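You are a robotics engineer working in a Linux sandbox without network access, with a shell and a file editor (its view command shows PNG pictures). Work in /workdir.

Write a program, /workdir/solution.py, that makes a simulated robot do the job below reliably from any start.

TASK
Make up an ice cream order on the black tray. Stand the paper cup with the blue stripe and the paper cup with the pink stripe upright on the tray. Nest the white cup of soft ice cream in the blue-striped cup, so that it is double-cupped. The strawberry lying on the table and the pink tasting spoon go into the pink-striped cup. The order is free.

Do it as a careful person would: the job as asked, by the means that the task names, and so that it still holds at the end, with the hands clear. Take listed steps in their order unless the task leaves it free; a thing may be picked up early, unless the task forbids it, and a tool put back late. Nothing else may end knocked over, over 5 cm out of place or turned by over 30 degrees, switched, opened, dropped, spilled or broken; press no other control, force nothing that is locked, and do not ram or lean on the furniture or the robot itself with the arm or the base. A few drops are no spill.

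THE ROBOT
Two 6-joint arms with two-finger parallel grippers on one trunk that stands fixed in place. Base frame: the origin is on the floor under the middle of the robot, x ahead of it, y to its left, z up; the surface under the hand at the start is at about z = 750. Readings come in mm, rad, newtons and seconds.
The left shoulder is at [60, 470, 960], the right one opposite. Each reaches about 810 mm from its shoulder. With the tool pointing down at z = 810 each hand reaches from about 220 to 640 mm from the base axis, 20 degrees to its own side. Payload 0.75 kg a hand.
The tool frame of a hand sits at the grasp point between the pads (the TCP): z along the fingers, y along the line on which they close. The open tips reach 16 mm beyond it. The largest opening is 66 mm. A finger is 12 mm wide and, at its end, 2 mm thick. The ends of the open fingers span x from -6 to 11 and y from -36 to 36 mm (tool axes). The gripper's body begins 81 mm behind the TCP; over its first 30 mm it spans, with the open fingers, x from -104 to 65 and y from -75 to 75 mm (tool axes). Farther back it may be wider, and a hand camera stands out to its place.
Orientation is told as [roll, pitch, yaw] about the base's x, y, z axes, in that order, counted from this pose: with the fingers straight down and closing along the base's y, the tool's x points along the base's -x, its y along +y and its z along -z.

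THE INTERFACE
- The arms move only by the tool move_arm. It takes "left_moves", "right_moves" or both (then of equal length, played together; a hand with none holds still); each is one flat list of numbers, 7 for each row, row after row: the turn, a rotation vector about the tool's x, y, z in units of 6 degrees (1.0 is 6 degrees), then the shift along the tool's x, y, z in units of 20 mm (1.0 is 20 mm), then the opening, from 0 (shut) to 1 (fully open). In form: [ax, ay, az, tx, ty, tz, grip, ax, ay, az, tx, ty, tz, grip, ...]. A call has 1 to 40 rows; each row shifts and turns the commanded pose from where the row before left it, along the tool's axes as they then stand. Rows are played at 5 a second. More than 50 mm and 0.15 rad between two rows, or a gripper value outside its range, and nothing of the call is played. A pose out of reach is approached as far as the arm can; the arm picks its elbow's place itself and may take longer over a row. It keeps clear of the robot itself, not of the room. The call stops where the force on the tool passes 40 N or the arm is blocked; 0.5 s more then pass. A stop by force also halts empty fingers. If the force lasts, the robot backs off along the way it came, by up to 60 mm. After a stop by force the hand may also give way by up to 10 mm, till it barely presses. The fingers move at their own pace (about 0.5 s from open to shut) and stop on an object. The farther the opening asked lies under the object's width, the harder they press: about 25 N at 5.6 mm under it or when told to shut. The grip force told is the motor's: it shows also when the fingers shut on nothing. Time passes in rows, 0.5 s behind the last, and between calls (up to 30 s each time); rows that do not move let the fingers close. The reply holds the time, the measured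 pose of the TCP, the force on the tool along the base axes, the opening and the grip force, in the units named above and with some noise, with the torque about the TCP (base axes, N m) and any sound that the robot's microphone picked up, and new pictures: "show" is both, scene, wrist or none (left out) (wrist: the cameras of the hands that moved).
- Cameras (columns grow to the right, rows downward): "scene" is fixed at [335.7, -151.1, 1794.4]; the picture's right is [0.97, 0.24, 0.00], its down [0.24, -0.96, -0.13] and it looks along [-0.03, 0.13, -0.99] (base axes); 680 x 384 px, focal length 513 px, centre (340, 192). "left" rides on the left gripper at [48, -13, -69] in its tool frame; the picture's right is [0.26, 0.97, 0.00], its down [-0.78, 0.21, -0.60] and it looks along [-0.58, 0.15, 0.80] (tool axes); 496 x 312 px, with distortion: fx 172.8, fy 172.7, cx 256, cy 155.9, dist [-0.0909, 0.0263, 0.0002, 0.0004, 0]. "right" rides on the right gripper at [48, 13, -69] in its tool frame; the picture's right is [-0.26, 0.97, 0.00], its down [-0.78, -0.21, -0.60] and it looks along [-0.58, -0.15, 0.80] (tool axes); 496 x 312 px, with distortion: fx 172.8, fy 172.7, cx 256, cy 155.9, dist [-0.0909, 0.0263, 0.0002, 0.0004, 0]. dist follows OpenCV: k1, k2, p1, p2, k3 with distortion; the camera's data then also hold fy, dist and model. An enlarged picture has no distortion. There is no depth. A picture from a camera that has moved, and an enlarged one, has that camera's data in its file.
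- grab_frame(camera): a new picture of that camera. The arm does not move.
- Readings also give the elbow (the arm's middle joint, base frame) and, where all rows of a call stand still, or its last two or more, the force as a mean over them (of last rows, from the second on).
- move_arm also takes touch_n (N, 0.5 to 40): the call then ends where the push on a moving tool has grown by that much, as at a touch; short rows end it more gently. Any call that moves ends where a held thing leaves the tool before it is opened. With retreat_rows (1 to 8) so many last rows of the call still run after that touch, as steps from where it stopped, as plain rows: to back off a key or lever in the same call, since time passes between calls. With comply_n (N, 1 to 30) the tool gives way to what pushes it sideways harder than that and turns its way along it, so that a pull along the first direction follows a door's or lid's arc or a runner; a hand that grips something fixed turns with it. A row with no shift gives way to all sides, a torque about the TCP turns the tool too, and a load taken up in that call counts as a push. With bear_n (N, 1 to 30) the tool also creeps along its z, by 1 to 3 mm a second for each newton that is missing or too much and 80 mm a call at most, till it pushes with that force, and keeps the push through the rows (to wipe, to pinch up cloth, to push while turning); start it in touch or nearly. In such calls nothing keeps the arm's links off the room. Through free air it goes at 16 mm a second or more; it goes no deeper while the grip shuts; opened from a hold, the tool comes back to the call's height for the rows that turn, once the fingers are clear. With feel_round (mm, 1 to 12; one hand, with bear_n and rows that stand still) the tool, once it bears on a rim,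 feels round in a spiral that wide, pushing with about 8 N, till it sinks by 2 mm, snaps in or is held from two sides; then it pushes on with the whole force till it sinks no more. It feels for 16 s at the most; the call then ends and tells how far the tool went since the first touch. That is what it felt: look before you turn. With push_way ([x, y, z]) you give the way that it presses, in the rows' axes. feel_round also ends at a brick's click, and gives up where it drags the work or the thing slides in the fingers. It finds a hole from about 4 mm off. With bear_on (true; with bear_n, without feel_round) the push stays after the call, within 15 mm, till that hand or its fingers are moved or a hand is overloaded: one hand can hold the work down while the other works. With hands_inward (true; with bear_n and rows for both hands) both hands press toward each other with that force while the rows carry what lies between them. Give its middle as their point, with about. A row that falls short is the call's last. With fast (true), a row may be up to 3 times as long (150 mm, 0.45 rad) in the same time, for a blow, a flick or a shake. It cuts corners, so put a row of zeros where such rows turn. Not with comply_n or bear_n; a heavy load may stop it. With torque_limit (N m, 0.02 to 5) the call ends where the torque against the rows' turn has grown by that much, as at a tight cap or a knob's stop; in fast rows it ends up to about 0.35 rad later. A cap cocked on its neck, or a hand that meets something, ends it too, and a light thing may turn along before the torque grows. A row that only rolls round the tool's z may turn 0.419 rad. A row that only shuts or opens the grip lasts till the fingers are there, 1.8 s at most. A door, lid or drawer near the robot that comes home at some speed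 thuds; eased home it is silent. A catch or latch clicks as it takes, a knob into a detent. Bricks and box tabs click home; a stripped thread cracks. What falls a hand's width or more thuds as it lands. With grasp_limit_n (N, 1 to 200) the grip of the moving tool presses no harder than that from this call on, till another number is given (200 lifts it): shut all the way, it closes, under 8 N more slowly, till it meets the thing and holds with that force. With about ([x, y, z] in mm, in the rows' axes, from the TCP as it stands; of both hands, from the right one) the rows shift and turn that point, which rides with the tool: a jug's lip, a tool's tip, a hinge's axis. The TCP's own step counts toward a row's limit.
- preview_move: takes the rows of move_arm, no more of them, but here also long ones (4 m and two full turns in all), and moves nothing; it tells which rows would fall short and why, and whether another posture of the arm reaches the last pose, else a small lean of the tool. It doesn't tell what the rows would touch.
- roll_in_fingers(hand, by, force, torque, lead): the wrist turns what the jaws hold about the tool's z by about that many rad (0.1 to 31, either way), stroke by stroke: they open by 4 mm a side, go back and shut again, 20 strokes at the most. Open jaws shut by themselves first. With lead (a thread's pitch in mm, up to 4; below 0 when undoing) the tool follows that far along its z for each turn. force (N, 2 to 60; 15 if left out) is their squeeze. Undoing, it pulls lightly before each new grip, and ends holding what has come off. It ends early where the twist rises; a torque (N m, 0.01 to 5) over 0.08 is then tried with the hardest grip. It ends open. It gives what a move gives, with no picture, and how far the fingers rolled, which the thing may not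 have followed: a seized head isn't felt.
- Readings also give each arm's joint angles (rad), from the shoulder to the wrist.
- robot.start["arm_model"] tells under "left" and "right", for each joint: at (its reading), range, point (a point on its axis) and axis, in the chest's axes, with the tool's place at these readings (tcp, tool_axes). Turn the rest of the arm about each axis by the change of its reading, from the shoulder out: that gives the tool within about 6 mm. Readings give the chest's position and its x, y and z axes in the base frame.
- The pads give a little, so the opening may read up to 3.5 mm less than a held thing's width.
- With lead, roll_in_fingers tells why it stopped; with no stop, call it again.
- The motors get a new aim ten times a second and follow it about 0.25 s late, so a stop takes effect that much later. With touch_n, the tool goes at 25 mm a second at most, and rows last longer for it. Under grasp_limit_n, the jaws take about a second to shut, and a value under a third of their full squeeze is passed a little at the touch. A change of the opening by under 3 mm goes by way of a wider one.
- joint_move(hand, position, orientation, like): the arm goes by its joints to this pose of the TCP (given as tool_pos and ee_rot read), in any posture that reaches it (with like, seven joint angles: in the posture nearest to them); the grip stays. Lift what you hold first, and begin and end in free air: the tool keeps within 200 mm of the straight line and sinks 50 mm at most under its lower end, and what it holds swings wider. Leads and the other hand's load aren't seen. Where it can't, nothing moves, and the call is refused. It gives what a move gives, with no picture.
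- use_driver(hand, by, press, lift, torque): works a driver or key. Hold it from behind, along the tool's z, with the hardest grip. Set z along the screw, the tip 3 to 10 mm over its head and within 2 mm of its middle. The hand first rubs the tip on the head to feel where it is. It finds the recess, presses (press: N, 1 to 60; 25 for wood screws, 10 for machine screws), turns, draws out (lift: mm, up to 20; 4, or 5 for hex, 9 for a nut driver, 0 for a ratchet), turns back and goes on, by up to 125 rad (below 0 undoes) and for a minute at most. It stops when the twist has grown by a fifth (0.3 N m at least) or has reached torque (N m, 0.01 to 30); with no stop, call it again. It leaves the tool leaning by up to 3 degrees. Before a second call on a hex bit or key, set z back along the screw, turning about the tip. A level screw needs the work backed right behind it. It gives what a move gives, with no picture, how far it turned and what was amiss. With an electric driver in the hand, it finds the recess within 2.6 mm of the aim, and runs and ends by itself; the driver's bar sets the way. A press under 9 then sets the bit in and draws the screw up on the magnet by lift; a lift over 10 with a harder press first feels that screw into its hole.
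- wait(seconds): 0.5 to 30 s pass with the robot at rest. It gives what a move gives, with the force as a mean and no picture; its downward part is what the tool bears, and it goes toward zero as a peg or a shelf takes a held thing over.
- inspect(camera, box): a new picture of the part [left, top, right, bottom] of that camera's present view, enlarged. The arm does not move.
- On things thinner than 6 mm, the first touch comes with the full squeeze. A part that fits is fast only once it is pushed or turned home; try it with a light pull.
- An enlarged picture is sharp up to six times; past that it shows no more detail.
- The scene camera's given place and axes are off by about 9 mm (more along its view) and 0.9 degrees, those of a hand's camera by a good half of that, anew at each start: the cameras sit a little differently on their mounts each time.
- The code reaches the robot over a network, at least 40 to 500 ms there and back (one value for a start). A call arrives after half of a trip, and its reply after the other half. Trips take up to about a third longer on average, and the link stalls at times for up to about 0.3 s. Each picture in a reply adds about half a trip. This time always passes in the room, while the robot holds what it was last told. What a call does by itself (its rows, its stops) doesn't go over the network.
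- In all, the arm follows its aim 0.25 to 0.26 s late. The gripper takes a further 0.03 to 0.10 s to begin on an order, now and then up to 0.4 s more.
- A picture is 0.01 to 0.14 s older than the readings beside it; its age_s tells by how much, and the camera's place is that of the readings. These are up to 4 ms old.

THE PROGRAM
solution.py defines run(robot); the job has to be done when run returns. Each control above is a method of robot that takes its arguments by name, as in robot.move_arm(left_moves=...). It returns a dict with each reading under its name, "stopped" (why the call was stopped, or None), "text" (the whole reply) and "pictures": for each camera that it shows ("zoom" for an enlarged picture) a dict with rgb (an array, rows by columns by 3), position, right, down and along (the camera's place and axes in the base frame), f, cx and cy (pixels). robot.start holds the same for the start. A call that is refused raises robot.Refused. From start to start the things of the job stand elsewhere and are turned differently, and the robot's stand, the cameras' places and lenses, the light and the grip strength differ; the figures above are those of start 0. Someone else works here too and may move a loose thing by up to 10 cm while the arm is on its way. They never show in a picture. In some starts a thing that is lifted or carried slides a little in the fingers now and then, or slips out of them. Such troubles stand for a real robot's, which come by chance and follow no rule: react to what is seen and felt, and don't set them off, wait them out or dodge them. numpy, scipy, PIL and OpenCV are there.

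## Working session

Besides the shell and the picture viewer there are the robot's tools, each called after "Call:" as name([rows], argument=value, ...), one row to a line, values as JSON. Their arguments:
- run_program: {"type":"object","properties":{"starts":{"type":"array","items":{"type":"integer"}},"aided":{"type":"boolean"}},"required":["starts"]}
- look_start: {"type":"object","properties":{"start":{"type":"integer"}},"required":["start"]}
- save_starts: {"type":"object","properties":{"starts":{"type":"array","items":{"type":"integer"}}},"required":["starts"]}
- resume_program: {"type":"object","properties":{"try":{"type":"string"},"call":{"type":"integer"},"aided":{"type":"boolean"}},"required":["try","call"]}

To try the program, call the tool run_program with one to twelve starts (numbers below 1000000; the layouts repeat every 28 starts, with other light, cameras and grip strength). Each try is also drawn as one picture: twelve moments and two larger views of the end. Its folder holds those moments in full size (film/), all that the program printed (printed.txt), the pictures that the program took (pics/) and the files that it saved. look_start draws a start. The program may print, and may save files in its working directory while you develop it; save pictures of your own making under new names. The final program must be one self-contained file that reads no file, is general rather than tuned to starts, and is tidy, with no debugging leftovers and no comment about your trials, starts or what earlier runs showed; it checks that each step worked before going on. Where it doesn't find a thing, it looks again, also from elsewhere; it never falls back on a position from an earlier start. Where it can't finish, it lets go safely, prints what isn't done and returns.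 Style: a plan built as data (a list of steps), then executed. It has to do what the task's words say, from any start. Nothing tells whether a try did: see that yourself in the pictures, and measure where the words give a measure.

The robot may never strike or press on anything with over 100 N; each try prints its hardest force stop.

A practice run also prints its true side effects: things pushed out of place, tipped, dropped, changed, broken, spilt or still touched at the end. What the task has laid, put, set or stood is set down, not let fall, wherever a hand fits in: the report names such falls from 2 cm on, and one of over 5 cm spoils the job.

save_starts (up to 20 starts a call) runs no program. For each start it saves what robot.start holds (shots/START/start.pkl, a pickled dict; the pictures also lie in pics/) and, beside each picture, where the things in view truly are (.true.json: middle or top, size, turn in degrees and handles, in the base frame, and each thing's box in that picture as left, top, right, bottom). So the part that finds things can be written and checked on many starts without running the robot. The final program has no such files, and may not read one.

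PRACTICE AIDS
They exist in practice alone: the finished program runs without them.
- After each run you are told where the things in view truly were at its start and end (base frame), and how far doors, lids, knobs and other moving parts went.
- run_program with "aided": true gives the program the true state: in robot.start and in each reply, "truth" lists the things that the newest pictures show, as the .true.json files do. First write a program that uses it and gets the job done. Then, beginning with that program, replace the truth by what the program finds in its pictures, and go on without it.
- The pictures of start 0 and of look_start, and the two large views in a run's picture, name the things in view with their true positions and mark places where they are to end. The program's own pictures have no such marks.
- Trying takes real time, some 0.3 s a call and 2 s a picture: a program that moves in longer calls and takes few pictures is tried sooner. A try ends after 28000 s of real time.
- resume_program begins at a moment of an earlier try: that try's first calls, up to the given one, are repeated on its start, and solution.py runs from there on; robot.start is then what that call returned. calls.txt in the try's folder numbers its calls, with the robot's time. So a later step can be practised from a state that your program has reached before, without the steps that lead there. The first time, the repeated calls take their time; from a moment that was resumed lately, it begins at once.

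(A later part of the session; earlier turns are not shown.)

```bash
cd /workdir && sed -n 1020,1400p solution.py
```

```text
            stayed, came_along = (climb(lambda feet: edges.match(cup_outline(edges.view, feet, 40, kind)), guess, [1.2] * 3, 2)
                                  for guess in (foot, foot + (arm.pose[0] - start) * [1, 1, 0]))
            if stayed[1] > came_along[1] - 0.05:
                return
            foot = came_along[0]
        raise Trouble(f"the {self.name} hangs in the open {arm.side} hand")

    def blocks(self):
        x, y, z = self.place
        return [Block(x, y, 0, 0, 0, RIM_RADIUS, z + 82), Block(x, y, 0, 0, 0, 22, z + 108)]

    def sight(self, view, world, middle, reach):
        floor = world.floor_at(middle)
        found = [(score, foot, False) for foot, score in self.sightings(view, middle, reach, floor)]
        found += [(score + 0.2, foot, True) for foot, score in self.sightings(view, middle, reach, floor, "double")
                  if stripe_colour(view, foot) == "blue"]
        if found:
            _, foot, nested = max(found, key=lambda cup: cup[0])
            self.stand_at(foot, world)
            if nested:
                world["blue cup"].stand_at(foot, world)
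                self.place, self.holder = self.place + NESTING * UP, world["blue cup"]
        return bool(found)


class Loose(Thing):
    """A thing that lies on the table and is to go into the pink cup."""
    stalk = None

    @property
    def slant(self):
        return (0, 25) if isinstance(self.holder, Cup) else (0, 50)

    def marks(self):
        return self.holder.marks() if isinstance(self.holder, Cup) else super().marks()

    def blocks(self):
        if isinstance(self.holder, Cup):
            return []
        half = np.abs(self.body).max(0)
        return [Block(*self.place[:2], self.yaw, half[0] - half[1], 0, half[1], self.place[2] + half[2])]

    def shapes_in(self, view, world):
        mask = colour_mask(view, self.colour)
        for cup in world.cups():
            mask &= ~view.covered_by(cup.place + cup.body * [1.08, 1.08, 1])
        return find_shapes(view, mask, self.body, self.height, world.floor_at, self.tolerance, self.stalk)

    def sight(self, view, world, middle, reach):
        for place, yaw, misfit in self.shapes_in(view, world):
            if misfit < 1 and (np.abs(place - middle)[:2] < reach).all():
                self.place, self.yaw, self.holder = place, yaw, world.base_at(place)
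                return True
        cup = world["pink cup"]
        if cup.place is not None and area_in_cup(view, cup.place, self.colour) > self.least_area:
            self.place, self.holder = cup.place, cup
            return True
        return False

    def shows_in_place(self, view):
        inner = self.place + 0.7 * (self.marks() - self.place)
        coloured, seen = view.sample(colour_mask(view, self.colour).astype(np.float32), inner[None])
        return seen.mean() > 0.15 and coloured[seen].mean() > 0.55

    def placings(self, grip, target, spot):
        return self.into(grip, target, spot) if isinstance(target, Cup) else super().placings(grip, target, spot)

    def width_to_let_go(self, opening, target):
        return opening + self.slack if isinstance(target, Cup) else self.open_width


class Spoon(Loose):
    """The pink tasting spoon; its x runs toward the bowl."""
    colour, height, tolerance, least_area = "pink", 3.0, 2.5, 70
    open_width, held_width, force, slack = 26.0, (3.5, 13), 15, 13
    body = np.vstack([circle(1, 0, AROUND) * [16.5, 12.5, 0] + [37.5, 0, 1], [[-54, -4.5, 0], [-54, 4.5, 0]],
                      [[x, 0, 0] for x in (-30, -10, 10)]])
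    grips = stacked([grip_at([-31, 0, 4.8 * np.sin(lean) - 4.5], axes, -40 * axes[:, 2], cost + 0.1 * spin + 45 * roll ** 2)
                     for lean, cost in zip(np.radians([0, 12, 25, 35]), (0.8, 0.2, 0.0, 0.6)) for spin in (0, np.pi)
                     for roll in np.radians([0, -10, 10, -18, 18]) for axes in [turn([roll, 0, 0]) @ tool_axes(0, lean, spin)]])

    def picks(self):
        """The fingers stop short of the table, and feel for it as they shut."""
        numbers, poses = super().picks()
        short = 4 + self.open_width / 2 * np.abs(poses.axes[:, 2, 1:2])
        return numbers, poses._replace(tcp=poses.tcp - short * poses.axes[..., 2])

    def grasp(self, arm, grip):
        arm.pinch_up([self.open_width, 14, 0], self.force, least_width=6)

    def sight(self, view, world, middle, reach):
        found, cup = super().sight(view, world, middle, reach), world["pink cup"]
        if found and self.holder is cup:
            yaws = np.radians(np.arange(0, 360, 4))
            handles = cup.place + circle(np.array([-27, -31, -35, -39]), np.array([60, 67, 74, 81]), yaws[:, None])
            pink = cv2.GaussianBlur(colour_mask(view, "pink").astype(np.float32), (0, 0), 1.5)
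            cup.spoon_yaw = yaws[share_of(view, pink, handles).argmax()]
        return found

    def into(self, grip, cup, spot):
        """Bowl down, just over the cup's floor, with the handle about to lean on the rim. The spot tells
        which way the bowl should point, if that matters."""
        headings, leans = (a.ravel() for a in np.meshgrid(HEADINGS, np.radians([23, 32])))
        attitudes = about_z(headings) @ about_y(np.pi / 2 - leans)
        end = cup.place + circle(63 * np.tan(leans) - 27.5, 9.0, headings)
        cost = 3 * (leans - leans.min()) + 5 * (np.hypot(*spot[:2]) - circle(1, 0, headings) @ spot)
        return poses_for(grip, end - 54 * attitudes[..., 0], attitudes, 78 * UP, cost=cost)


def berry_grips():
    """Grips about the strawberry's widest part from all sides above it, as long as both tips clear the table."""
    grips = []
    for tilt in np.radians([0, 12, 20, 26, 31, 36, 45, 55]):
        for heading in AROUND if tilt else [0]:
            along = tool_axes(heading, tilt)[:, 2]
            across = np.cross(along, [1, 0, 0]) / np.linalg.norm(along[1:])
            for twist in np.radians([0, 20, -20, 40, -40, 180, 200, 160, 220, 140]):
                axes = np.column_stack([np.cross(across, along), across, along]) @ about_z(twist)
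                if abs(axes[2, 1]) < 0.46:
                    cost = 1.2 * tilt ** 2 + 7 * axes[2, 1] ** 2 + 7 * axes[0, 1] ** 2
                    grips.append(grip_at([-1, 0, 0] + 4.5 * along, axes, -45 * along, cost))
    return stacked(grips)


class Strawberry(Loose):
    """Its x runs from its tip to its stalk, and its place is the middle of its widest part."""
    colour, height, tolerance, least_area = "red", 15.0, 1.8, 35
    open_width, shut_width, held_width, force, slack = 46.0, 0.0, (22, 43), 6, 5
    body = np.vstack([circle(radius, along, AROUND)[:, [2, 0, 1]] * [1, 1, 0.9] for along, radius in (
        (11, 8), (9, 12.5), (5, 16), (0, 17), (-8, 14.5), (-16, 9.5), (-22, 5), (-25, 1))]) @ about_y(-0.3).T
    stalk = circle(4.0, 12.0, AROUND[::3])[:, [2, 0, 1]] @ about_y(-0.3).T
    grips = berry_grips()

    def into(self, grip, cup, spot):
        """As deep as the fingers fit into the cup, with a spoon's handle between them."""
        headings, tilts, spins = (a.ravel() for a in np.meshgrid(HEADINGS, np.radians([0, 12, 22]), [0, np.pi]))
        axes = tool_axes(headings, tilts, spins)
        outline = (self.body - grip.tcp) @ grip.axes - TIPS
        off_middle = np.clip((outline[:, 0].min() + outline[:, 0].max()) / 2, -4, 4)
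        depth = 9.5 - 1.1 * max(np.ptp(outline[:, 1]) - 34, 0)
        tcp = cup.place + 71 * UP + axes @ ([-off_middle, 0, depth] - TIPS)
        cost = 8 * tilts ** 2 + (0 if cup.spoon_yaw is None else 5 * np.sin(headings - cup.spoon_yaw) ** 4)
        return Pose(tcp, axes, -50 * axes[..., 2], -50 * axes[..., 2], cost)


class World(dict):
    """What is known of the things of the job, by name, and of the other cups that stand about."""

    def __init__(self):
        things = [Thing("table", TABLE * UP), Tray("tray"), Cup("pink cup", colour="pink"), Cup("blue cup", colour="blue"),
                  IceCream("white cup"), Spoon("spoon"), Strawberry("strawberry")]
        super().__init__((thing.name, thing) for thing in things)
        self.other_cups = []

    def found(self):
        return [thing for thing in [*self.values(), *self.other_cups] if thing.place is not None]

    def missing(self, kind=Thing):
        return [thing for thing in self.values() if thing.place is None and isinstance(thing, kind)]

    def cups(self):
        return [thing for thing in self.found() if isinstance(thing, Cup)]

    def base_at(self, point):
        return self["tray"] if self["tray"].carries(np.append(point[:2], 0)) else self["table"]

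    def floor_at(self, point):
        return self.base_at(point).place[2]

    def blocks(self, but=()):
        """The obstacles, without those things and what is in them."""
        cups = [thing for thing in but if isinstance(thing, Cup)]
        return [block._replace(radius=block.radius + thing.leeway) for thing in self.found()
                if thing not in but and thing.holder not in cups for block in thing.blocks()]

    def note_move(self, thing, target, grip, pick, placing):
        """Notes where a thing and what is in it are after it was carried from one pose to another."""
        before, after = pick.axes @ grip.axes.T, placing.axes @ grip.axes.T
        place, yaw = placing.tcp - after @ grip.tcp, np.arctan2(after[1, 0], after[0, 0])
        for content in self.found():
            if content.holder is thing:
                content.place = content.place + place - thing.place
        if isinstance(thing, Cup) and thing.spoon_yaw is not None:
            thing.spoon_yaw += yaw - np.arctan2(before[1, 0], before[0, 0])
        if isinstance(thing, Spoon) and isinstance(target, Cup):
            target.spoon_yaw = yaw
        thing.place, thing.yaw, thing.holder = place, yaw, target

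    def take_in(self, view):
        """Searches a whole picture for all that isn't found yet."""
        middle, reach = np.array([520.0, 0, TABLE]), 620
        if self["tray"].place is None:
            self["tray"].sight(view, self, middle, reach)
        if self["white cup"].place is None:
            self["white cup"].sight(view, self, middle, reach)
        for foot, _ in Cup("cup").sightings(view, middle, reach, TABLE):
            if all(np.linalg.norm((foot - cup.place)[:2]) > 55 for cup in self.cups()):
                self.other_cups.append(Cup("cup", colour=stripe_colour(view, foot)))
                self.other_cups[-1].stand_at(foot, self)
        self.name_cups()
        for thing in self.missing(Loose):
            thing.sight(view, self, middle, reach)

    def name_cups(self):
        for cup in [cup for cup in self.other_cups if cup.colour]:
            named = self[cup.colour + " cup"]
            if named.place is None:
                named.stand_at(cup.place, self)
                self.other_cups.remove(cup)


JOINTS_LOW = np.array([-2.2, -1.7, 0.55, -2.95, 0.2, -2.95])
JOINTS_HIGH = np.array([2.2, 1.17, 2.8, 2.95, 2.1, 2.95])
FLAT_THINGS = Block(0, 0, 0, 2000, 2000, 0, CLUTTER)


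def fixtures(arm):
    """The plate that the arms stand on, and their feet."""
    x, y, _ = arm.shift
    return [Block(x - 100, y, 0, 276, 620, 0, 837)] + [Block(*(shoulder[:2] + [x, y]), 0, 0, 0, radius, top)
                                                       for shoulder in SHOULDER.values() for radius, top in ((105, 880), (70, 1040))]


def clearance(points, blocks):
    """The least distance, up to 60 mm, from each set of points (..., M, 3) to the blocks."""
    least = np.full(points.shape[:-2], 60.0)
    low, high = points.reshape(-1, 3).min(0) - 60, points.reshape(-1, 3).max(0) + 60
    for block in blocks:
        size = np.hypot(block.half_x, block.half_y) + block.radius
        if block.top > low[2] and (block[:2] > low[:2] - size).all() and (block[:2] < high[:2] + size).all():
            flat = np.abs((points[..., :2] - block[:2]) @ about_z(block.yaw)[:2, :2]) - (block.half_x, block.half_y)
            beside = np.hypot(*np.moveaxis(np.maximum(flat, 0), -1, 0)) + np.minimum(flat.max(-1), 0) - block.radius
            above = points[..., 2] - block.top
            distance = np.where(np.minimum(beside, above) > 0, np.hypot(beside, above), np.maximum(beside, above))
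            least = np.minimum(least, distance.min(-1))
    return least


def posture_cost(q):
    """Grows toward the joints' ends and toward full stretch; infinite beyond them."""
    margin = np.minimum(q - JOINTS_LOW, JOINTS_HIGH - q)
    cost = (np.maximum(1 - margin[..., 3:] / 0.3, 0) ** 2).sum(-1) + (np.maximum(stretch(q) - 515, 0) / 30) ** 2
    return np.where((margin > 0).all(-1) & (stretch(q) < 589), cost + 0.1 * np.abs(q[..., 3]), np.inf)


def pose_costs(world, arm, poses, width, moving=None, near=None, load=np.zeros((0, 3)), slack=0.0):
    """What speaks against each pose and its ways in and out: the posture, and how close the hand comes to
    things. Fingers and load may come close to the things in `near`, and then to the table as well. Poses
    that are worse than the best by more than `slack` may be left infinite."""
    stops = poses.tcp + np.array([0 * poses.tcp, poses.way_in, poses.way_out])
    costs = poses.cost + posture_cost(arm.joints(stops, poses.axes)).max(0)
    fingers = finger_points(width).reshape(-1, 3)
    everything = world.blocks([moving]) + fixtures(arm) + [FLAT_THINGS]
    others = everything if near is None else world.blocks([moving, *near]) + fixtures(arm)
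    result = np.full(len(costs), np.inf)
    order = np.argsort(costs)[:np.isfinite(costs).sum()]
    for part in (order[k:k + 16] for k in range(0, len(order), 16)):
        if costs[part[0]] > result.min() + slack:
            break
        at, axes = stops[:, part], poses.axes[part]
        room = np.minimum(clearance(carried(HAND_BODY, at, axes), everything), clearance(carried(fingers, at, axes), others)).min(0)
        if len(load):
            room = np.minimum(room, clearance(carried(load, at[:2], axes), others).min(0))
        result[part] = np.where(room > 5, costs[part] + (np.maximum(26 - room, 0) / 10) ** 2, np.inf)
    return result


def from_here(arm, poses, weight):
    """The poses, each dearer by how far the joints have to turn to get there."""
    turning = np.abs(arm.joints(poses.tcp, poses.axes) - arm.q).max(-1)
    return poses._replace(cost=poses.cost + weight * np.nan_to_num(turning))


def way_through(arm, corners, goal):
    """Poses along five corners, one a row. The tool turns between the second and the fourth as its joints
    would, except that a cup stays upright, and it is drawn in where the arm would be too stretched."""
    spin = 1.3 * max(angle_between(arm.pose[1], forward(arm.side, goal, arm.lean)[1]), np.abs(goal - arm.q)[3:].max())
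    corners = np.column_stack([corners, [0, 0, 0.5, 1, 1]])
    rows = []
    for a, b in zip(corners, corners[1:]):
        count = max(np.linalg.norm(b[:3] - a[:3]) / (15 if arm.held else 24), (b[3] - a[3]) * spin / 0.12)
        rows += list(np.linspace(a, b, int(count) + 2)[int(a[3] == 0.5 or count < 0.5):])
    tcp, share = np.split(np.array(rows), [3], axis=1)
    axes = forward(arm.side, arm.q + share * (goal - arm.q), arm.lean)[1]
    if isinstance(arm.held, Cup):
        axes = turn(turning_onto(axes @ arm.grip.axes[2], UP)) @ axes
    wrist = tcp - arm.shift - HAND * axes[..., 2] - SHOULDER[arm.side]
    allowed = np.sqrt(np.maximum(max(545, stretch(arm.q), stretch(goal)) ** 2 - wrist[:, 2:] ** 2, 0))
    tcp[:, :2] -= wrist[:, :2] * np.maximum(1 - allowed / np.linalg.norm(wrist[:, :2], axis=1, keepdims=True), 0)
    return tcp, axes


def route(world, arm, tcp, axes):
    """Joint angles, one a row, of a way to a pose that keeps clear of everything: low with something in
    the hand, so that it can't fall far, and over everything with an empty hand. None if there is no way."""
    here, goal = arm.pose[0], arm.joints(tcp, axes)
    points = np.vstack([HAND_BODY, *finger_points(arm.opening), arm.load()])
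    blocks = world.blocks([arm.held]) + fixtures(arm) + [FLAT_THINGS]
    distance, (low, high) = np.linalg.norm((tcp - here)[:2]), sorted((here[2], tcp[2]))
    aside = np.cross(UP, tcp - here) / max(distance, 1)
    liked = low if arm.held else (low + high) / 2 if distance < 130 else max((low + high) / 2, TABLE + 160)
    options = [(height, swerve) for height in {low, liked, *(high + np.array([0, 15, 35, 60, 90, 125, 165]))}
               for swerve in (0, -40, 40, -90, 90, -150, 150)] * bool(np.isfinite(goal).all())
    best = -12, None
    for height, swerve in sorted(options, key=lambda option: abs(option[0] - liked) * (4 if arm.held else 2) + abs(option[1])):
        rise = height if height >= high else low
        corners = [here, [*here[:2], max(here[2], rise)], np.append((here + tcp)[:2] / 2, height) + swerve * aside,
                   [*tcp[:2], max(tcp[2], rise)], tcp]
        if not arm.held and height < high and distance >= 130:
            corners[1][2], corners[3][2] = max(here[2], height), max(tcp[2], height)
        way = way_through(arm, np.array(corners), goal)
        q = arm.joints(*way)
        if (q > JOINTS_LOW - 0.08).all() and (q < JOINTS_HIGH + 0.04).all() and np.abs(np.diff(q, axis=0)).max() < 0.3:
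            room = clearance(carried(points, *way), blocks)
            needed = [room[k] - 3 + 0.12 * np.linalg.norm(way[0] - way[0][k], axis=1) for k in (0, -1)]
            spare = (room - np.minimum(np.min(needed, 0), 19)).min()
            if spare >= 0:
                return q
            best = max(best, (spare, q), key=lambda option: option[0])
    return best[1]


def share_shown(arm, marks, tcp, axes):
    """The share of the marks that the hand camera shows from each pose."""
    local = ((marks - tcp[:, None]) @ axes - arm.mount[0]) @ arm.mount[1]
    free = cv2.erode(arm.open_view(), np.ones((9, 9), np.uint8), borderValue=0)
    shown = cv2.remap(free, arm.camera.pixels_of_local(local).astype(np.float32), None, cv2.INTER_NEAREST)
    return (shown * (local[..., 2] > 0.3 * np.linalg.norm(local, axis=-1))).mean(1)


def vantage(world, arm, thing, tcp, axes, slant, least_distance):
    """A pose near the given one from which the hand camera sees the whole of a thing, or None."""
    marks = thing.marks()[::2]
    slants, azimuths, distances = (a.ravel() for a in np.meshgrid(
        np.radians(np.arange(slant[0], slant[1] + 1, 8)), AROUND, least_distance + np.array([0, 35, 75, 125, 190])))
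    cameras = marks.mean(0) + distances[:, None] * circle(np.sin(slants), np.cos(slants), azimuths)
    sight_lines = marks[::3, None] + np.linspace(0.1, 0.8, 8)[:, None] * (cameras[:, None, None] - marks[::3, None])
    blocks = world.blocks([thing, thing.holder, arm.held, world["tray"]]) + fixtures(arm)
    costs = distances / 150 + (np.maximum(slants - 1, 0) / 0.3) ** 2
    costs += 5 * (clearance(sight_lines, blocks) < 0).mean(1)
    options = []
    for share in [0] if isinstance(arm.held, Cup) else [0, 0.5, 1]:
        for yaw in (0, -0.5, 0.5, -1.2, 1.2):
            there = about_z(yaw) @ turn(share * turning_onto(axes[:, 2], -UP)) @ axes
            places = cameras - there @ arm.mount[0]
            hidden = 1 - share_shown(arm, marks, places, there)
            cost = costs + 15 * hidden + np.linalg.norm(places - tcp, axis=1) / 70 + 1.5 * angle_between(there, axes)
            options += [Pose(places[k], there, np.zeros(3), np.zeros(3), cost[k]) for k in np.nonzero(hidden < 0.25)[0]]
    if options:
        costs = pose_costs(world, arm, from_here(arm, stacked(options), 0.8), arm.opening, arm.held, load=arm.load())
        return options[costs.argmin()] if costs.min() < np.inf else None


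# A step of the plan: that arm moves the thing to a spot in the target's frame.
Step = namedtuple("Step", "side thing target spot")
Choice = namedtuple("Choice", "cost pose grip placing", defaults=(None, None, None))


def best_placing(world, arm, step, grip, weight=0.0):
    thing, target = world[step.thing], world[step.target]
    poses = from_here(arm, thing.placings(grip, target, step.spot), weight)
    load = (thing.body - grip.tcp) @ grip.axes
    costs = pose_costs(world, arm, poses, thing.open_width, thing, [target, target.holder], load)
    return Choice(costs.min(), chosen(poses, costs.argmin()))


def best_pick(world, arm, step, weight=0.0):
    """The cheapest way to pick a thing up from which the step can be finished."""
    thing = world[step.thing]
    numbers, poses = thing.picks()
    costs = pose_costs(world, arm, from_here(arm, poses, weight), thing.open_width, near=[thing, thing.holder], slack=5)
    best, tried = Choice(np.inf), set()
    for k in np.argsort(costs):
        if costs[k] >= best.cost or len(tried) == 20:
            break
        if numbers[k] not in tried:
            tried.add(numbers[k])
            grip = chosen(thing.grips, numbers[k])
            placing = best_placing(world, arm, step, grip)
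            if costs[k] + placing.cost < best.cost:
                best = Choice(costs[k] + placing.cost, chosen(poses, k), grip, placing.pose)
```

```bash
cd /workdir && sed -n 1400,1770p solution.py
```

```text
                best = Choice(costs[k] + placing.cost, chosen(poses, k), grip, placing.pose)
    return best


JOBS = {"spoon": "pink cup", "strawberry": "pink cup", "pink cup": "tray", "blue cup": "tray", "white cup": "blue cup"}
ASIDE = "pink cup aside"
ORDERS = [order for pink in (["spoon", "strawberry", "pink cup"], ["spoon", "pink cup", "strawberry"],
                             ["pink cup", "spoon", "strawberry"], [ASIDE, "spoon", "strawberry", "pink cup"])
          for order in (pink + ["blue cup", "white cup"], ["blue cup", "white cup"] + pink)]
TRAY_SPOTS = [np.array([along, across, 0.0]) for along in (-72, -36, 0, 36, 72) for across in (0, -26, 26)]
UNDONE = 1000.0


def jobs_left(world):
    return [name for name, target in JOBS.items() if world[name].place is None or world[name].holder is not world[target]]


def free_spots(world, thing, middle):
    """Spots on the table with room for a thing, the best first."""
    spots = level_grid((300, -330), (541, 331), 0.0, 30.0).reshape(-1, 3)
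    room = clearance(spots[:, None] + TABLE * UP + circle(RIM_RADIUS, 0.0, AROUND), world.blocks([thing]))
    costs = np.linalg.norm(spots[:, :2] - middle[:2], axis=1) - 5 * room
    return [spots[k] for k in np.argsort(costs) if room[k] > 15]


def cheapest(world, arms, steps):
    """The cheapest of some steps: its cost, a list with it, and the world after it."""
    choices = [(best_pick(world, arms[step.side], step), step) for step in steps]
    choice, step = min(choices, key=lambda pair: pair[0].cost, default=(Choice(np.inf), None))
    if choice.cost == np.inf:
        return UNDONE, [], world
    world = copy.deepcopy(world)
    world.note_move(world[step.thing], world[step.target], choice.grip, choice.pose, choice.placing)
    if isinstance(world[step.thing], Spoon) and isinstance(world[step.target], Cup):
        step = step._replace(spot=circle(1, 0, world[step.thing].yaw))
    return choice.cost, [step], world


def plan_job(world, arms, job, spots):
    """Cost, steps and outcome of one job. What no arm can do alone, one puts between the arms for the other."""
    name = "pink cup" if job == ASIDE else job
    if world[name].place is None or world[JOBS[name]].place is None or world["white cup"].holder is world[name]:
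        return UNDONE, [], world
    direct = [Step(side, name, JOBS[name], spots.get(name, NESTING * UP)) for side in arms]
    cost, steps, outcome = cheapest(world, arms, direct * (job != ASIDE))
    if steps:
        return cost, steps, outcome
    between = free_spots(world, world[name], np.array([370, 0]))[:1]
    cost, steps, outcome = cheapest(world, arms, [Step(side, name, "table", spot) for spot in between for side in arms])
    more, further, outcome = cheapest(outcome, arms, direct) if steps and job != ASIDE else (0, [], outcome)
    return (cost + more + 5, steps + further, outcome) if cost + more < UNDONE else (UNDONE, [], world)


def tray_arrangements(world, arms):
    """Pairs of spots on the tray for the two cups, those that are far apart and easy to reach first."""
    tray = world["tray"]

    def reach_cost(thing, spot):
        costs = [UNDONE]
        for grip in (chosen(thing.grips, k) for k in range(len(thing.grips.cost))):
            poses = thing.placings(grip, tray, spot)
            costs += [grip.cost + posture_cost(arm.joints(poses.tcp, poses.axes)).min() + max(SIGN[side] * thing.place[1] / 50, 0)
                      for side, arm in arms.items()]
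        return min(costs)

    def options(cup, *contents):
        if tray.place is None or cup.place is None:
            return [(0, TRAY_SPOTS[0])]
        spots = [(cup.place - tray.place) @ about_z(tray.yaw) * [1, 1, 0]] if cup.holder is tray else TRAY_SPOTS
        return [(abs(spot[1]) / 60 + sum(reach_cost(thing, spot) for thing in (cup, *contents) if thing.place is not None), spot)
                for spot in spots]

    blues = options(world["blue cup"], world["white cup"])
    pairs = [(one + other + (max(130 - np.linalg.norm(pink - blue), 0) / 20) ** 2, {"pink cup": pink, "blue cup": blue})
             for one, pink in options(world["pink cup"]) for other, blue in blues]
    return [spots for _, spots in sorted(pairs, key=lambda pair: pair[0])]


def build_plan(world, arms, jobs):
    """The list of steps that does as many of the jobs as can be done, in the easiest order."""
    plans = []
    for spots in tray_arrangements(world, arms)[:9]:
        known = {(): (0.0, [], world)}
        for rank, order in enumerate(ORDERS):
            order = tuple(job for job in order if job in jobs or job == ASIDE and "pink cup" in jobs)
            for k, job in enumerate(order):
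                if order[:k + 1] not in known:
                    cost, steps, state = known[order[:k]]
                    more, further, state = plan_job(state, arms, job, spots)
                    known[order[:k + 1]] = cost + more, steps + further, state
            plans.append((known[order][0] + 0.3 * rank, known[order][1]))
            if plans[-1][0] < 1.5 * len(jobs):
                return plans[-1][1]
        if min(cost for cost, _ in plans) < 4 * len(jobs):
            break
    return min(plans, key=lambda plan: plan[0])[1]


# Poses for the left hand, mirrored for the right: x, y, z and the heading in which its camera looks.
PARKED = (300, 500, 1050, -0.3)
OVERLOOKS = [(270, 300, 960, -0.65), (470, 260, 970, -0.5), (300, 130, 970, 0.3), (330, 400, 970, 0.2)]
MOVED, MOVED_AT_MOST = 8.0, 100.0


def mirrored(side, station):
    x, y, z, heading = station
    return np.array([x, -SIGN[side] * y, z]), tool_axes(-SIGN[side] * heading, 0)


class Worker:
    """Looks over the table and carries out steps, one arm at a time, with the other one parked."""

    def __init__(self, robot):
        self.robot, self.world, self.stripe_offset = robot, World(), None
        self.arms = {side: Arm(robot, side) for side in SIGN}
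        self.busy = self.way_back = self.overview = None

    def travel(self, arm, tcp, axes):
        path = route(self.world, arm, tcp, axes)
        if path is None:
            raise Trouble(f"the {arm.side} arm finds no free way to {np.round(tcp)}")
        arm.follow(path)

    def take_turn(self, arm):
        """Parks every arm but this one."""
        for other in self.arms.values():
            if other.command is None:
                other.jump(*mirrored(other.side, PARKED))
            elif other is self.busy and other is not arm:
                self.travel(other, *mirrored(other.side, PARKED))
        self.busy = arm

    def scene(self):
        """A picture from the scene camera, with its true pose and without the parts that an arm hides."""
        self.overview = view = View(self.robot.grab_frame(camera="scene")["pictures"]["scene"])
        for arm in self.arms.values():
            for body in arm.bodies():
                view.usable[view.covered_by(body)] = 0
        offset = level_by_stripes(view, np.array([500.0, 0]), np.array([350, 600]), 0.015, 10)
        if self.stripe_offset is None:
            self.stripe_offset = offset
        elif offset is not None:
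            view.place[0] += stripe_slip(self.stripe_offset - offset)
        return view

    def enlarged(self, point):
        """The scene camera's view of a point and its surroundings, five times as large."""
        view = self.overview
        size = np.array(view.rgb.shape[1::-1])
        corner = np.clip(view.pixels(point) - size / 10, 0, size * 0.8)
        zoom = View(self.robot.inspect(camera="scene", box=np.append(corner, corner + size / 5).astype(int).tolist())["pictures"]["zoom"])
        zoom.place, zoom.axes = view.place, view.axes
        return zoom

    def look_at(self, arm, thing, tcp, axes, slant=None):
        """Finds a thing anew with the hand camera, from near a pose and else from farther off. Till then
        the hand keeps clear of wherever the thing may have been moved to."""
        for distance in (130, 230, 320):
            thing.leeway = MOVED_AT_MOST * (thing.holder is self.world["table"] or not arm.held and isinstance(thing, Cup))
            pose = vantage(self.world, arm, thing, tcp, axes, slant or thing.slant, distance)
            path = pose and route(self.world, arm, pose.tcp, pose.axes)
            thing.leeway = 0.0
            if path is not None:
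                arm.follow(path)
                if thing.sight(arm.look(self.stripe_offset), self.world, thing.place, MOVED_AT_MOST + 15):
                    return True
        return False

    def glance(self, but):
        """Notes from the scene camera where the things on the table are now."""
        view, world = self.scene(), self.world
        for thing in world.values():
            if thing.place is not None and thing is not but and thing.holder is world["table"]:
                thing.sight(view, world, thing.place, MOVED_AT_MOST + 15)

    def align(self, arm, view):
        """Brings the arm's y, which the stripes don't tell, into line with that of the cups already found."""
        for kind in ("empty", "full"):
            misses = [cup.place[1] - foot[1] for cup in self.world.cups() if cup.kind == kind and view.grain(cup.place) < 4.5
                      for foot, _ in cup.sightings(view, cup.place, 22, cup.place[2])[:1] if abs(cup.place[0] - foot[0]) < 8]
            if misses:
                arm.shift[1] += np.median(misses)
                view.place[1] += np.median(misses)
                return

    def survey(self):
        """Finds all things afresh: with the scene camera, then with the hand cameras from more and more places."""
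        self.take_turn(None)
        self.world = world = World()
        view = self.scene()
        world.take_in(view)
        berry = world["strawberry"]
        if berry.place is not None and not isinstance(berry.holder, Cup):
            berry.sight(self.enlarged(berry.place), world, berry.place, 30)
        for number, station in enumerate(OVERLOOKS):
            for arm in self.arms.values():
                if world.missing() or not arm.sightings:
                    self.take_turn(arm)
                    self.travel(arm, *mirrored(arm.side, station))
                    view = arm.look(self.stripe_offset)
                    self.align(arm, view)
                    if number:
                        world.take_in(view)
                    self.tell_cups_apart(arm, view, 650 if number else 480)
                    self.look_into_pink_cup(arm)
                    self.follow_traces(arm, view if number else self.overview)

    def tell_cups_apart(self, arm, view, farthest):
        """Looks at the stripes of the cups on this arm's side."""
        world = self.world
        cups = [cup for cup in [*world.other_cups, world["white cup"]]
                if cup.place is not None and 0 <= -SIGN[arm.side] * cup.place[1] < farthest]
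        for cup in sorted(cups, key=lambda cup: (isinstance(cup, IceCream), abs(cup.place[1]))):
            if world["blue cup"].place is None or world["pink cup"].place is None and cup.kind == "empty":
                if not (view.grain(cup.place) < 2.5 and cup.sight(view, world, cup.place, 20) and cup.colour):
                    self.look_at(arm, cup, *arm.pose, slant=(40, 56))
                world.name_cups()

    def look_into_pink_cup(self, arm):
        world, pink = self.world, self.world["pink cup"]
        if pink.place is not None and world.missing(Loose):
            view = self.enlarged(pink.place + 50 * UP)
            for thing in world.missing(Loose):
                thing.sight(view, world, pink.place, 300)
        if pink.place is not None and world.missing(Loose) and SIGN[arm.side] * pink.place[1] < 60:
            if self.look_at(arm, pink, *arm.pose, slant=(0, 24)):
                view = arm.look(self.stripe_offset)
                for thing in world.missing(Loose):
                    thing.sight(view, world, pink.place, 300)

    def follow_traces(self, arm, view):
        """Looks from above wherever a picture shows the colour of a missing thing, but not its whole shape."""
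        for thing in self.world.missing(Loose):
            for place, yaw, _ in thing.shapes_in(view, self.world)[:2]:
                if thing.place is None and SIGN[arm.side] * place[1] < 60:
                    thing.place, thing.yaw, thing.holder = place, yaw, self.world.base_at(place)
                    if not self.look_at(arm, thing, *arm.pose, slant=(0, 24)):
                        thing.place = thing.holder = None

    def in_place(self, arm, thing):
        """Takes a last look at a thing, from where the hand is about to go in."""
        if isinstance(thing, Tray):
            place = thing.place
            seen = thing.sight(self.scene(), self.world, place, 0)
            if np.linalg.norm(thing.place - place) > 3 * MOVED:
                raise Trouble("the tray is no longer where it was")
            return seen and np.linalg.norm(thing.place - place) < 1.5 * MOVED
        return thing is self.world["table"] or thing.shows_in_place(arm.look(self.stripe_offset))

    def close_in(self, arm, thing, choose):
        """Goes in to the pose at a thing that `choose` finds best. It looks on the way, chooses anew if its load
        has slid, and goes back to look again if the last look doesn't show the thing in its place."""
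        def choice():
            result = choose()
            if result.cost == np.inf:
                raise Trouble(f"the {arm.side} hand can't get at the {thing.name}")
            return result, result.pose

        for attempt in range(4):
            before, holder, unmoved = thing.place, thing.holder, False
            if isinstance(thing, (Cup, Loose)):
                _, pose = choice()
                if not (self.look_at(arm, thing, pose.tcp + pose.way_in, pose.axes) and thing.holder is holder):
                    raise Trouble(f"the {thing.name} is no longer where it was")
                unmoved = attempt and np.linalg.norm(thing.place - before) < MOVED
            for _ in range(3):
                (best, pose), grip = choice(), arm.grip
                self.travel(arm, pose.tcp + pose.way_in, pose.axes)
                arm.settle(pose.tcp + pose.way_in, pose.axes, 3, 2)
                self.check_hold(arm)
                if arm.grip is grip:
                    break
            aimed_at = thing.place
            if self.in_place(arm, thing) or unmoved:
                pose = pose._replace(tcp=pose.tcp + thing.place - aimed_at)
                self.way_back = pose.tcp + pose.way_in, pose.axes
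                arm.settle(*self.way_back, 3, 2)
                arm.line(pose.tcp, pose.axes, 9)
                arm.settle(pose.tcp, pose.axes, 1.5, 3)
                return best._replace(pose=pose)
        raise Trouble(f"the {thing.name} can't be seen in its place")

    def go_out(self, arm, pose):
        self.way_back = pose.tcp + pose.way_out, pose.axes
        arm.line(*self.way_back, 10)
        arm.settle(*self.way_back, 6, 2)
        self.way_back = None

    def carry_out(self, step):
        world, arm = self.world, self.arms[step.side]
        thing, target = world[step.thing], world[step.target]
        self.take_turn(arm)
        arm.free_width = thing.open_width
        arm.open_to(thing.open_width)
        pick = self.close_in(arm, thing, lambda: best_pick(world, arm, step, 0.7))
        thing.grasp(arm, pick.grip)
        arm.held, arm.grip = thing, pick.grip
        self.go_out(arm, pick.pose)
        self.check_hold(arm)
        self.glance(but=thing)
        placing = self.put_down(arm, step)
        world.note_move(thing, target, arm.grip, pick.pose, placing)
        if not (self.look_at(arm, thing, *arm.pose) and thing.holder is target):
            raise Trouble(f"the {thing.name} didn't end up where it should")

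    def check_hold(self, arm):
        if arm.held and not arm.holds():
            raise Trouble(f"the {arm.held.name} isn't in the {arm.side} hand")

    def put_down(self, arm, step):
        thing, target = arm.held, self.world[step.target]
        arm.free_width = thing.width_to_let_go(arm.opening, target)
        pose = self.close_in(arm, target, lambda: best_placing(self.world, arm, step, arm.grip, 0.7)).pose
        arm.held, self.way_back = None, (pose.tcp + pose.way_out, pose.axes)
        thing.release(arm, target)
        self.go_out(arm, pose)
        return pose

    def set_aside(self, arm):
        """Backs out, and sets down on the table what the hand still holds."""
        if arm.held and not arm.holds():
            arm.held = None
        if not arm.held:
            arm.open_to(arm.free_width)
        if self.way_back:
            way_back, self.way_back = self.way_back, None
            arm.line(*way_back, 10)
        if arm.held:
            for spot in free_spots(self.world, arm.held, arm.pose[0]):
                step = Step(arm.side, arm.held.name, "table", spot)
                if best_placing(self.world, arm, step, arm.grip).cost < 8:
                    self.put_down(arm, step)
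                    break

    def let_go(self):
        """After trouble: frees the hand and raises it clear."""
        arm = self.busy
        for _ in range(3 if arm else 0):
            try:
                self.set_aside(arm)
                tcp, axes = arm.pose
                return arm.line(np.append(tcp[:2], max(tcp[2], TABLE + 150)), axes, 15)
            except Trouble as trouble:
                print(f"While letting go: {trouble}.")


def run(robot):
    worker, failures = Worker(robot), Counter()
    for _ in range(12):
        step = None
        try:
            worker.survey()
            plan = build_plan(worker.world, worker.arms, [job for job in jobs_left(worker.world) if failures[job] < 4])
            if not plan:
                break
            for step in plan:
                worker.carry_out(step)
        except Trouble as trouble:
            print(f"Trying again: {trouble}.")
            failures[step and step.thing] += 1
            worker.let_go()
    worker.take_turn(None)
    for job in jobs_left(worker.world):
        print(f"Not done: the {job} is not in its place ({JOBS[job]}).")
```

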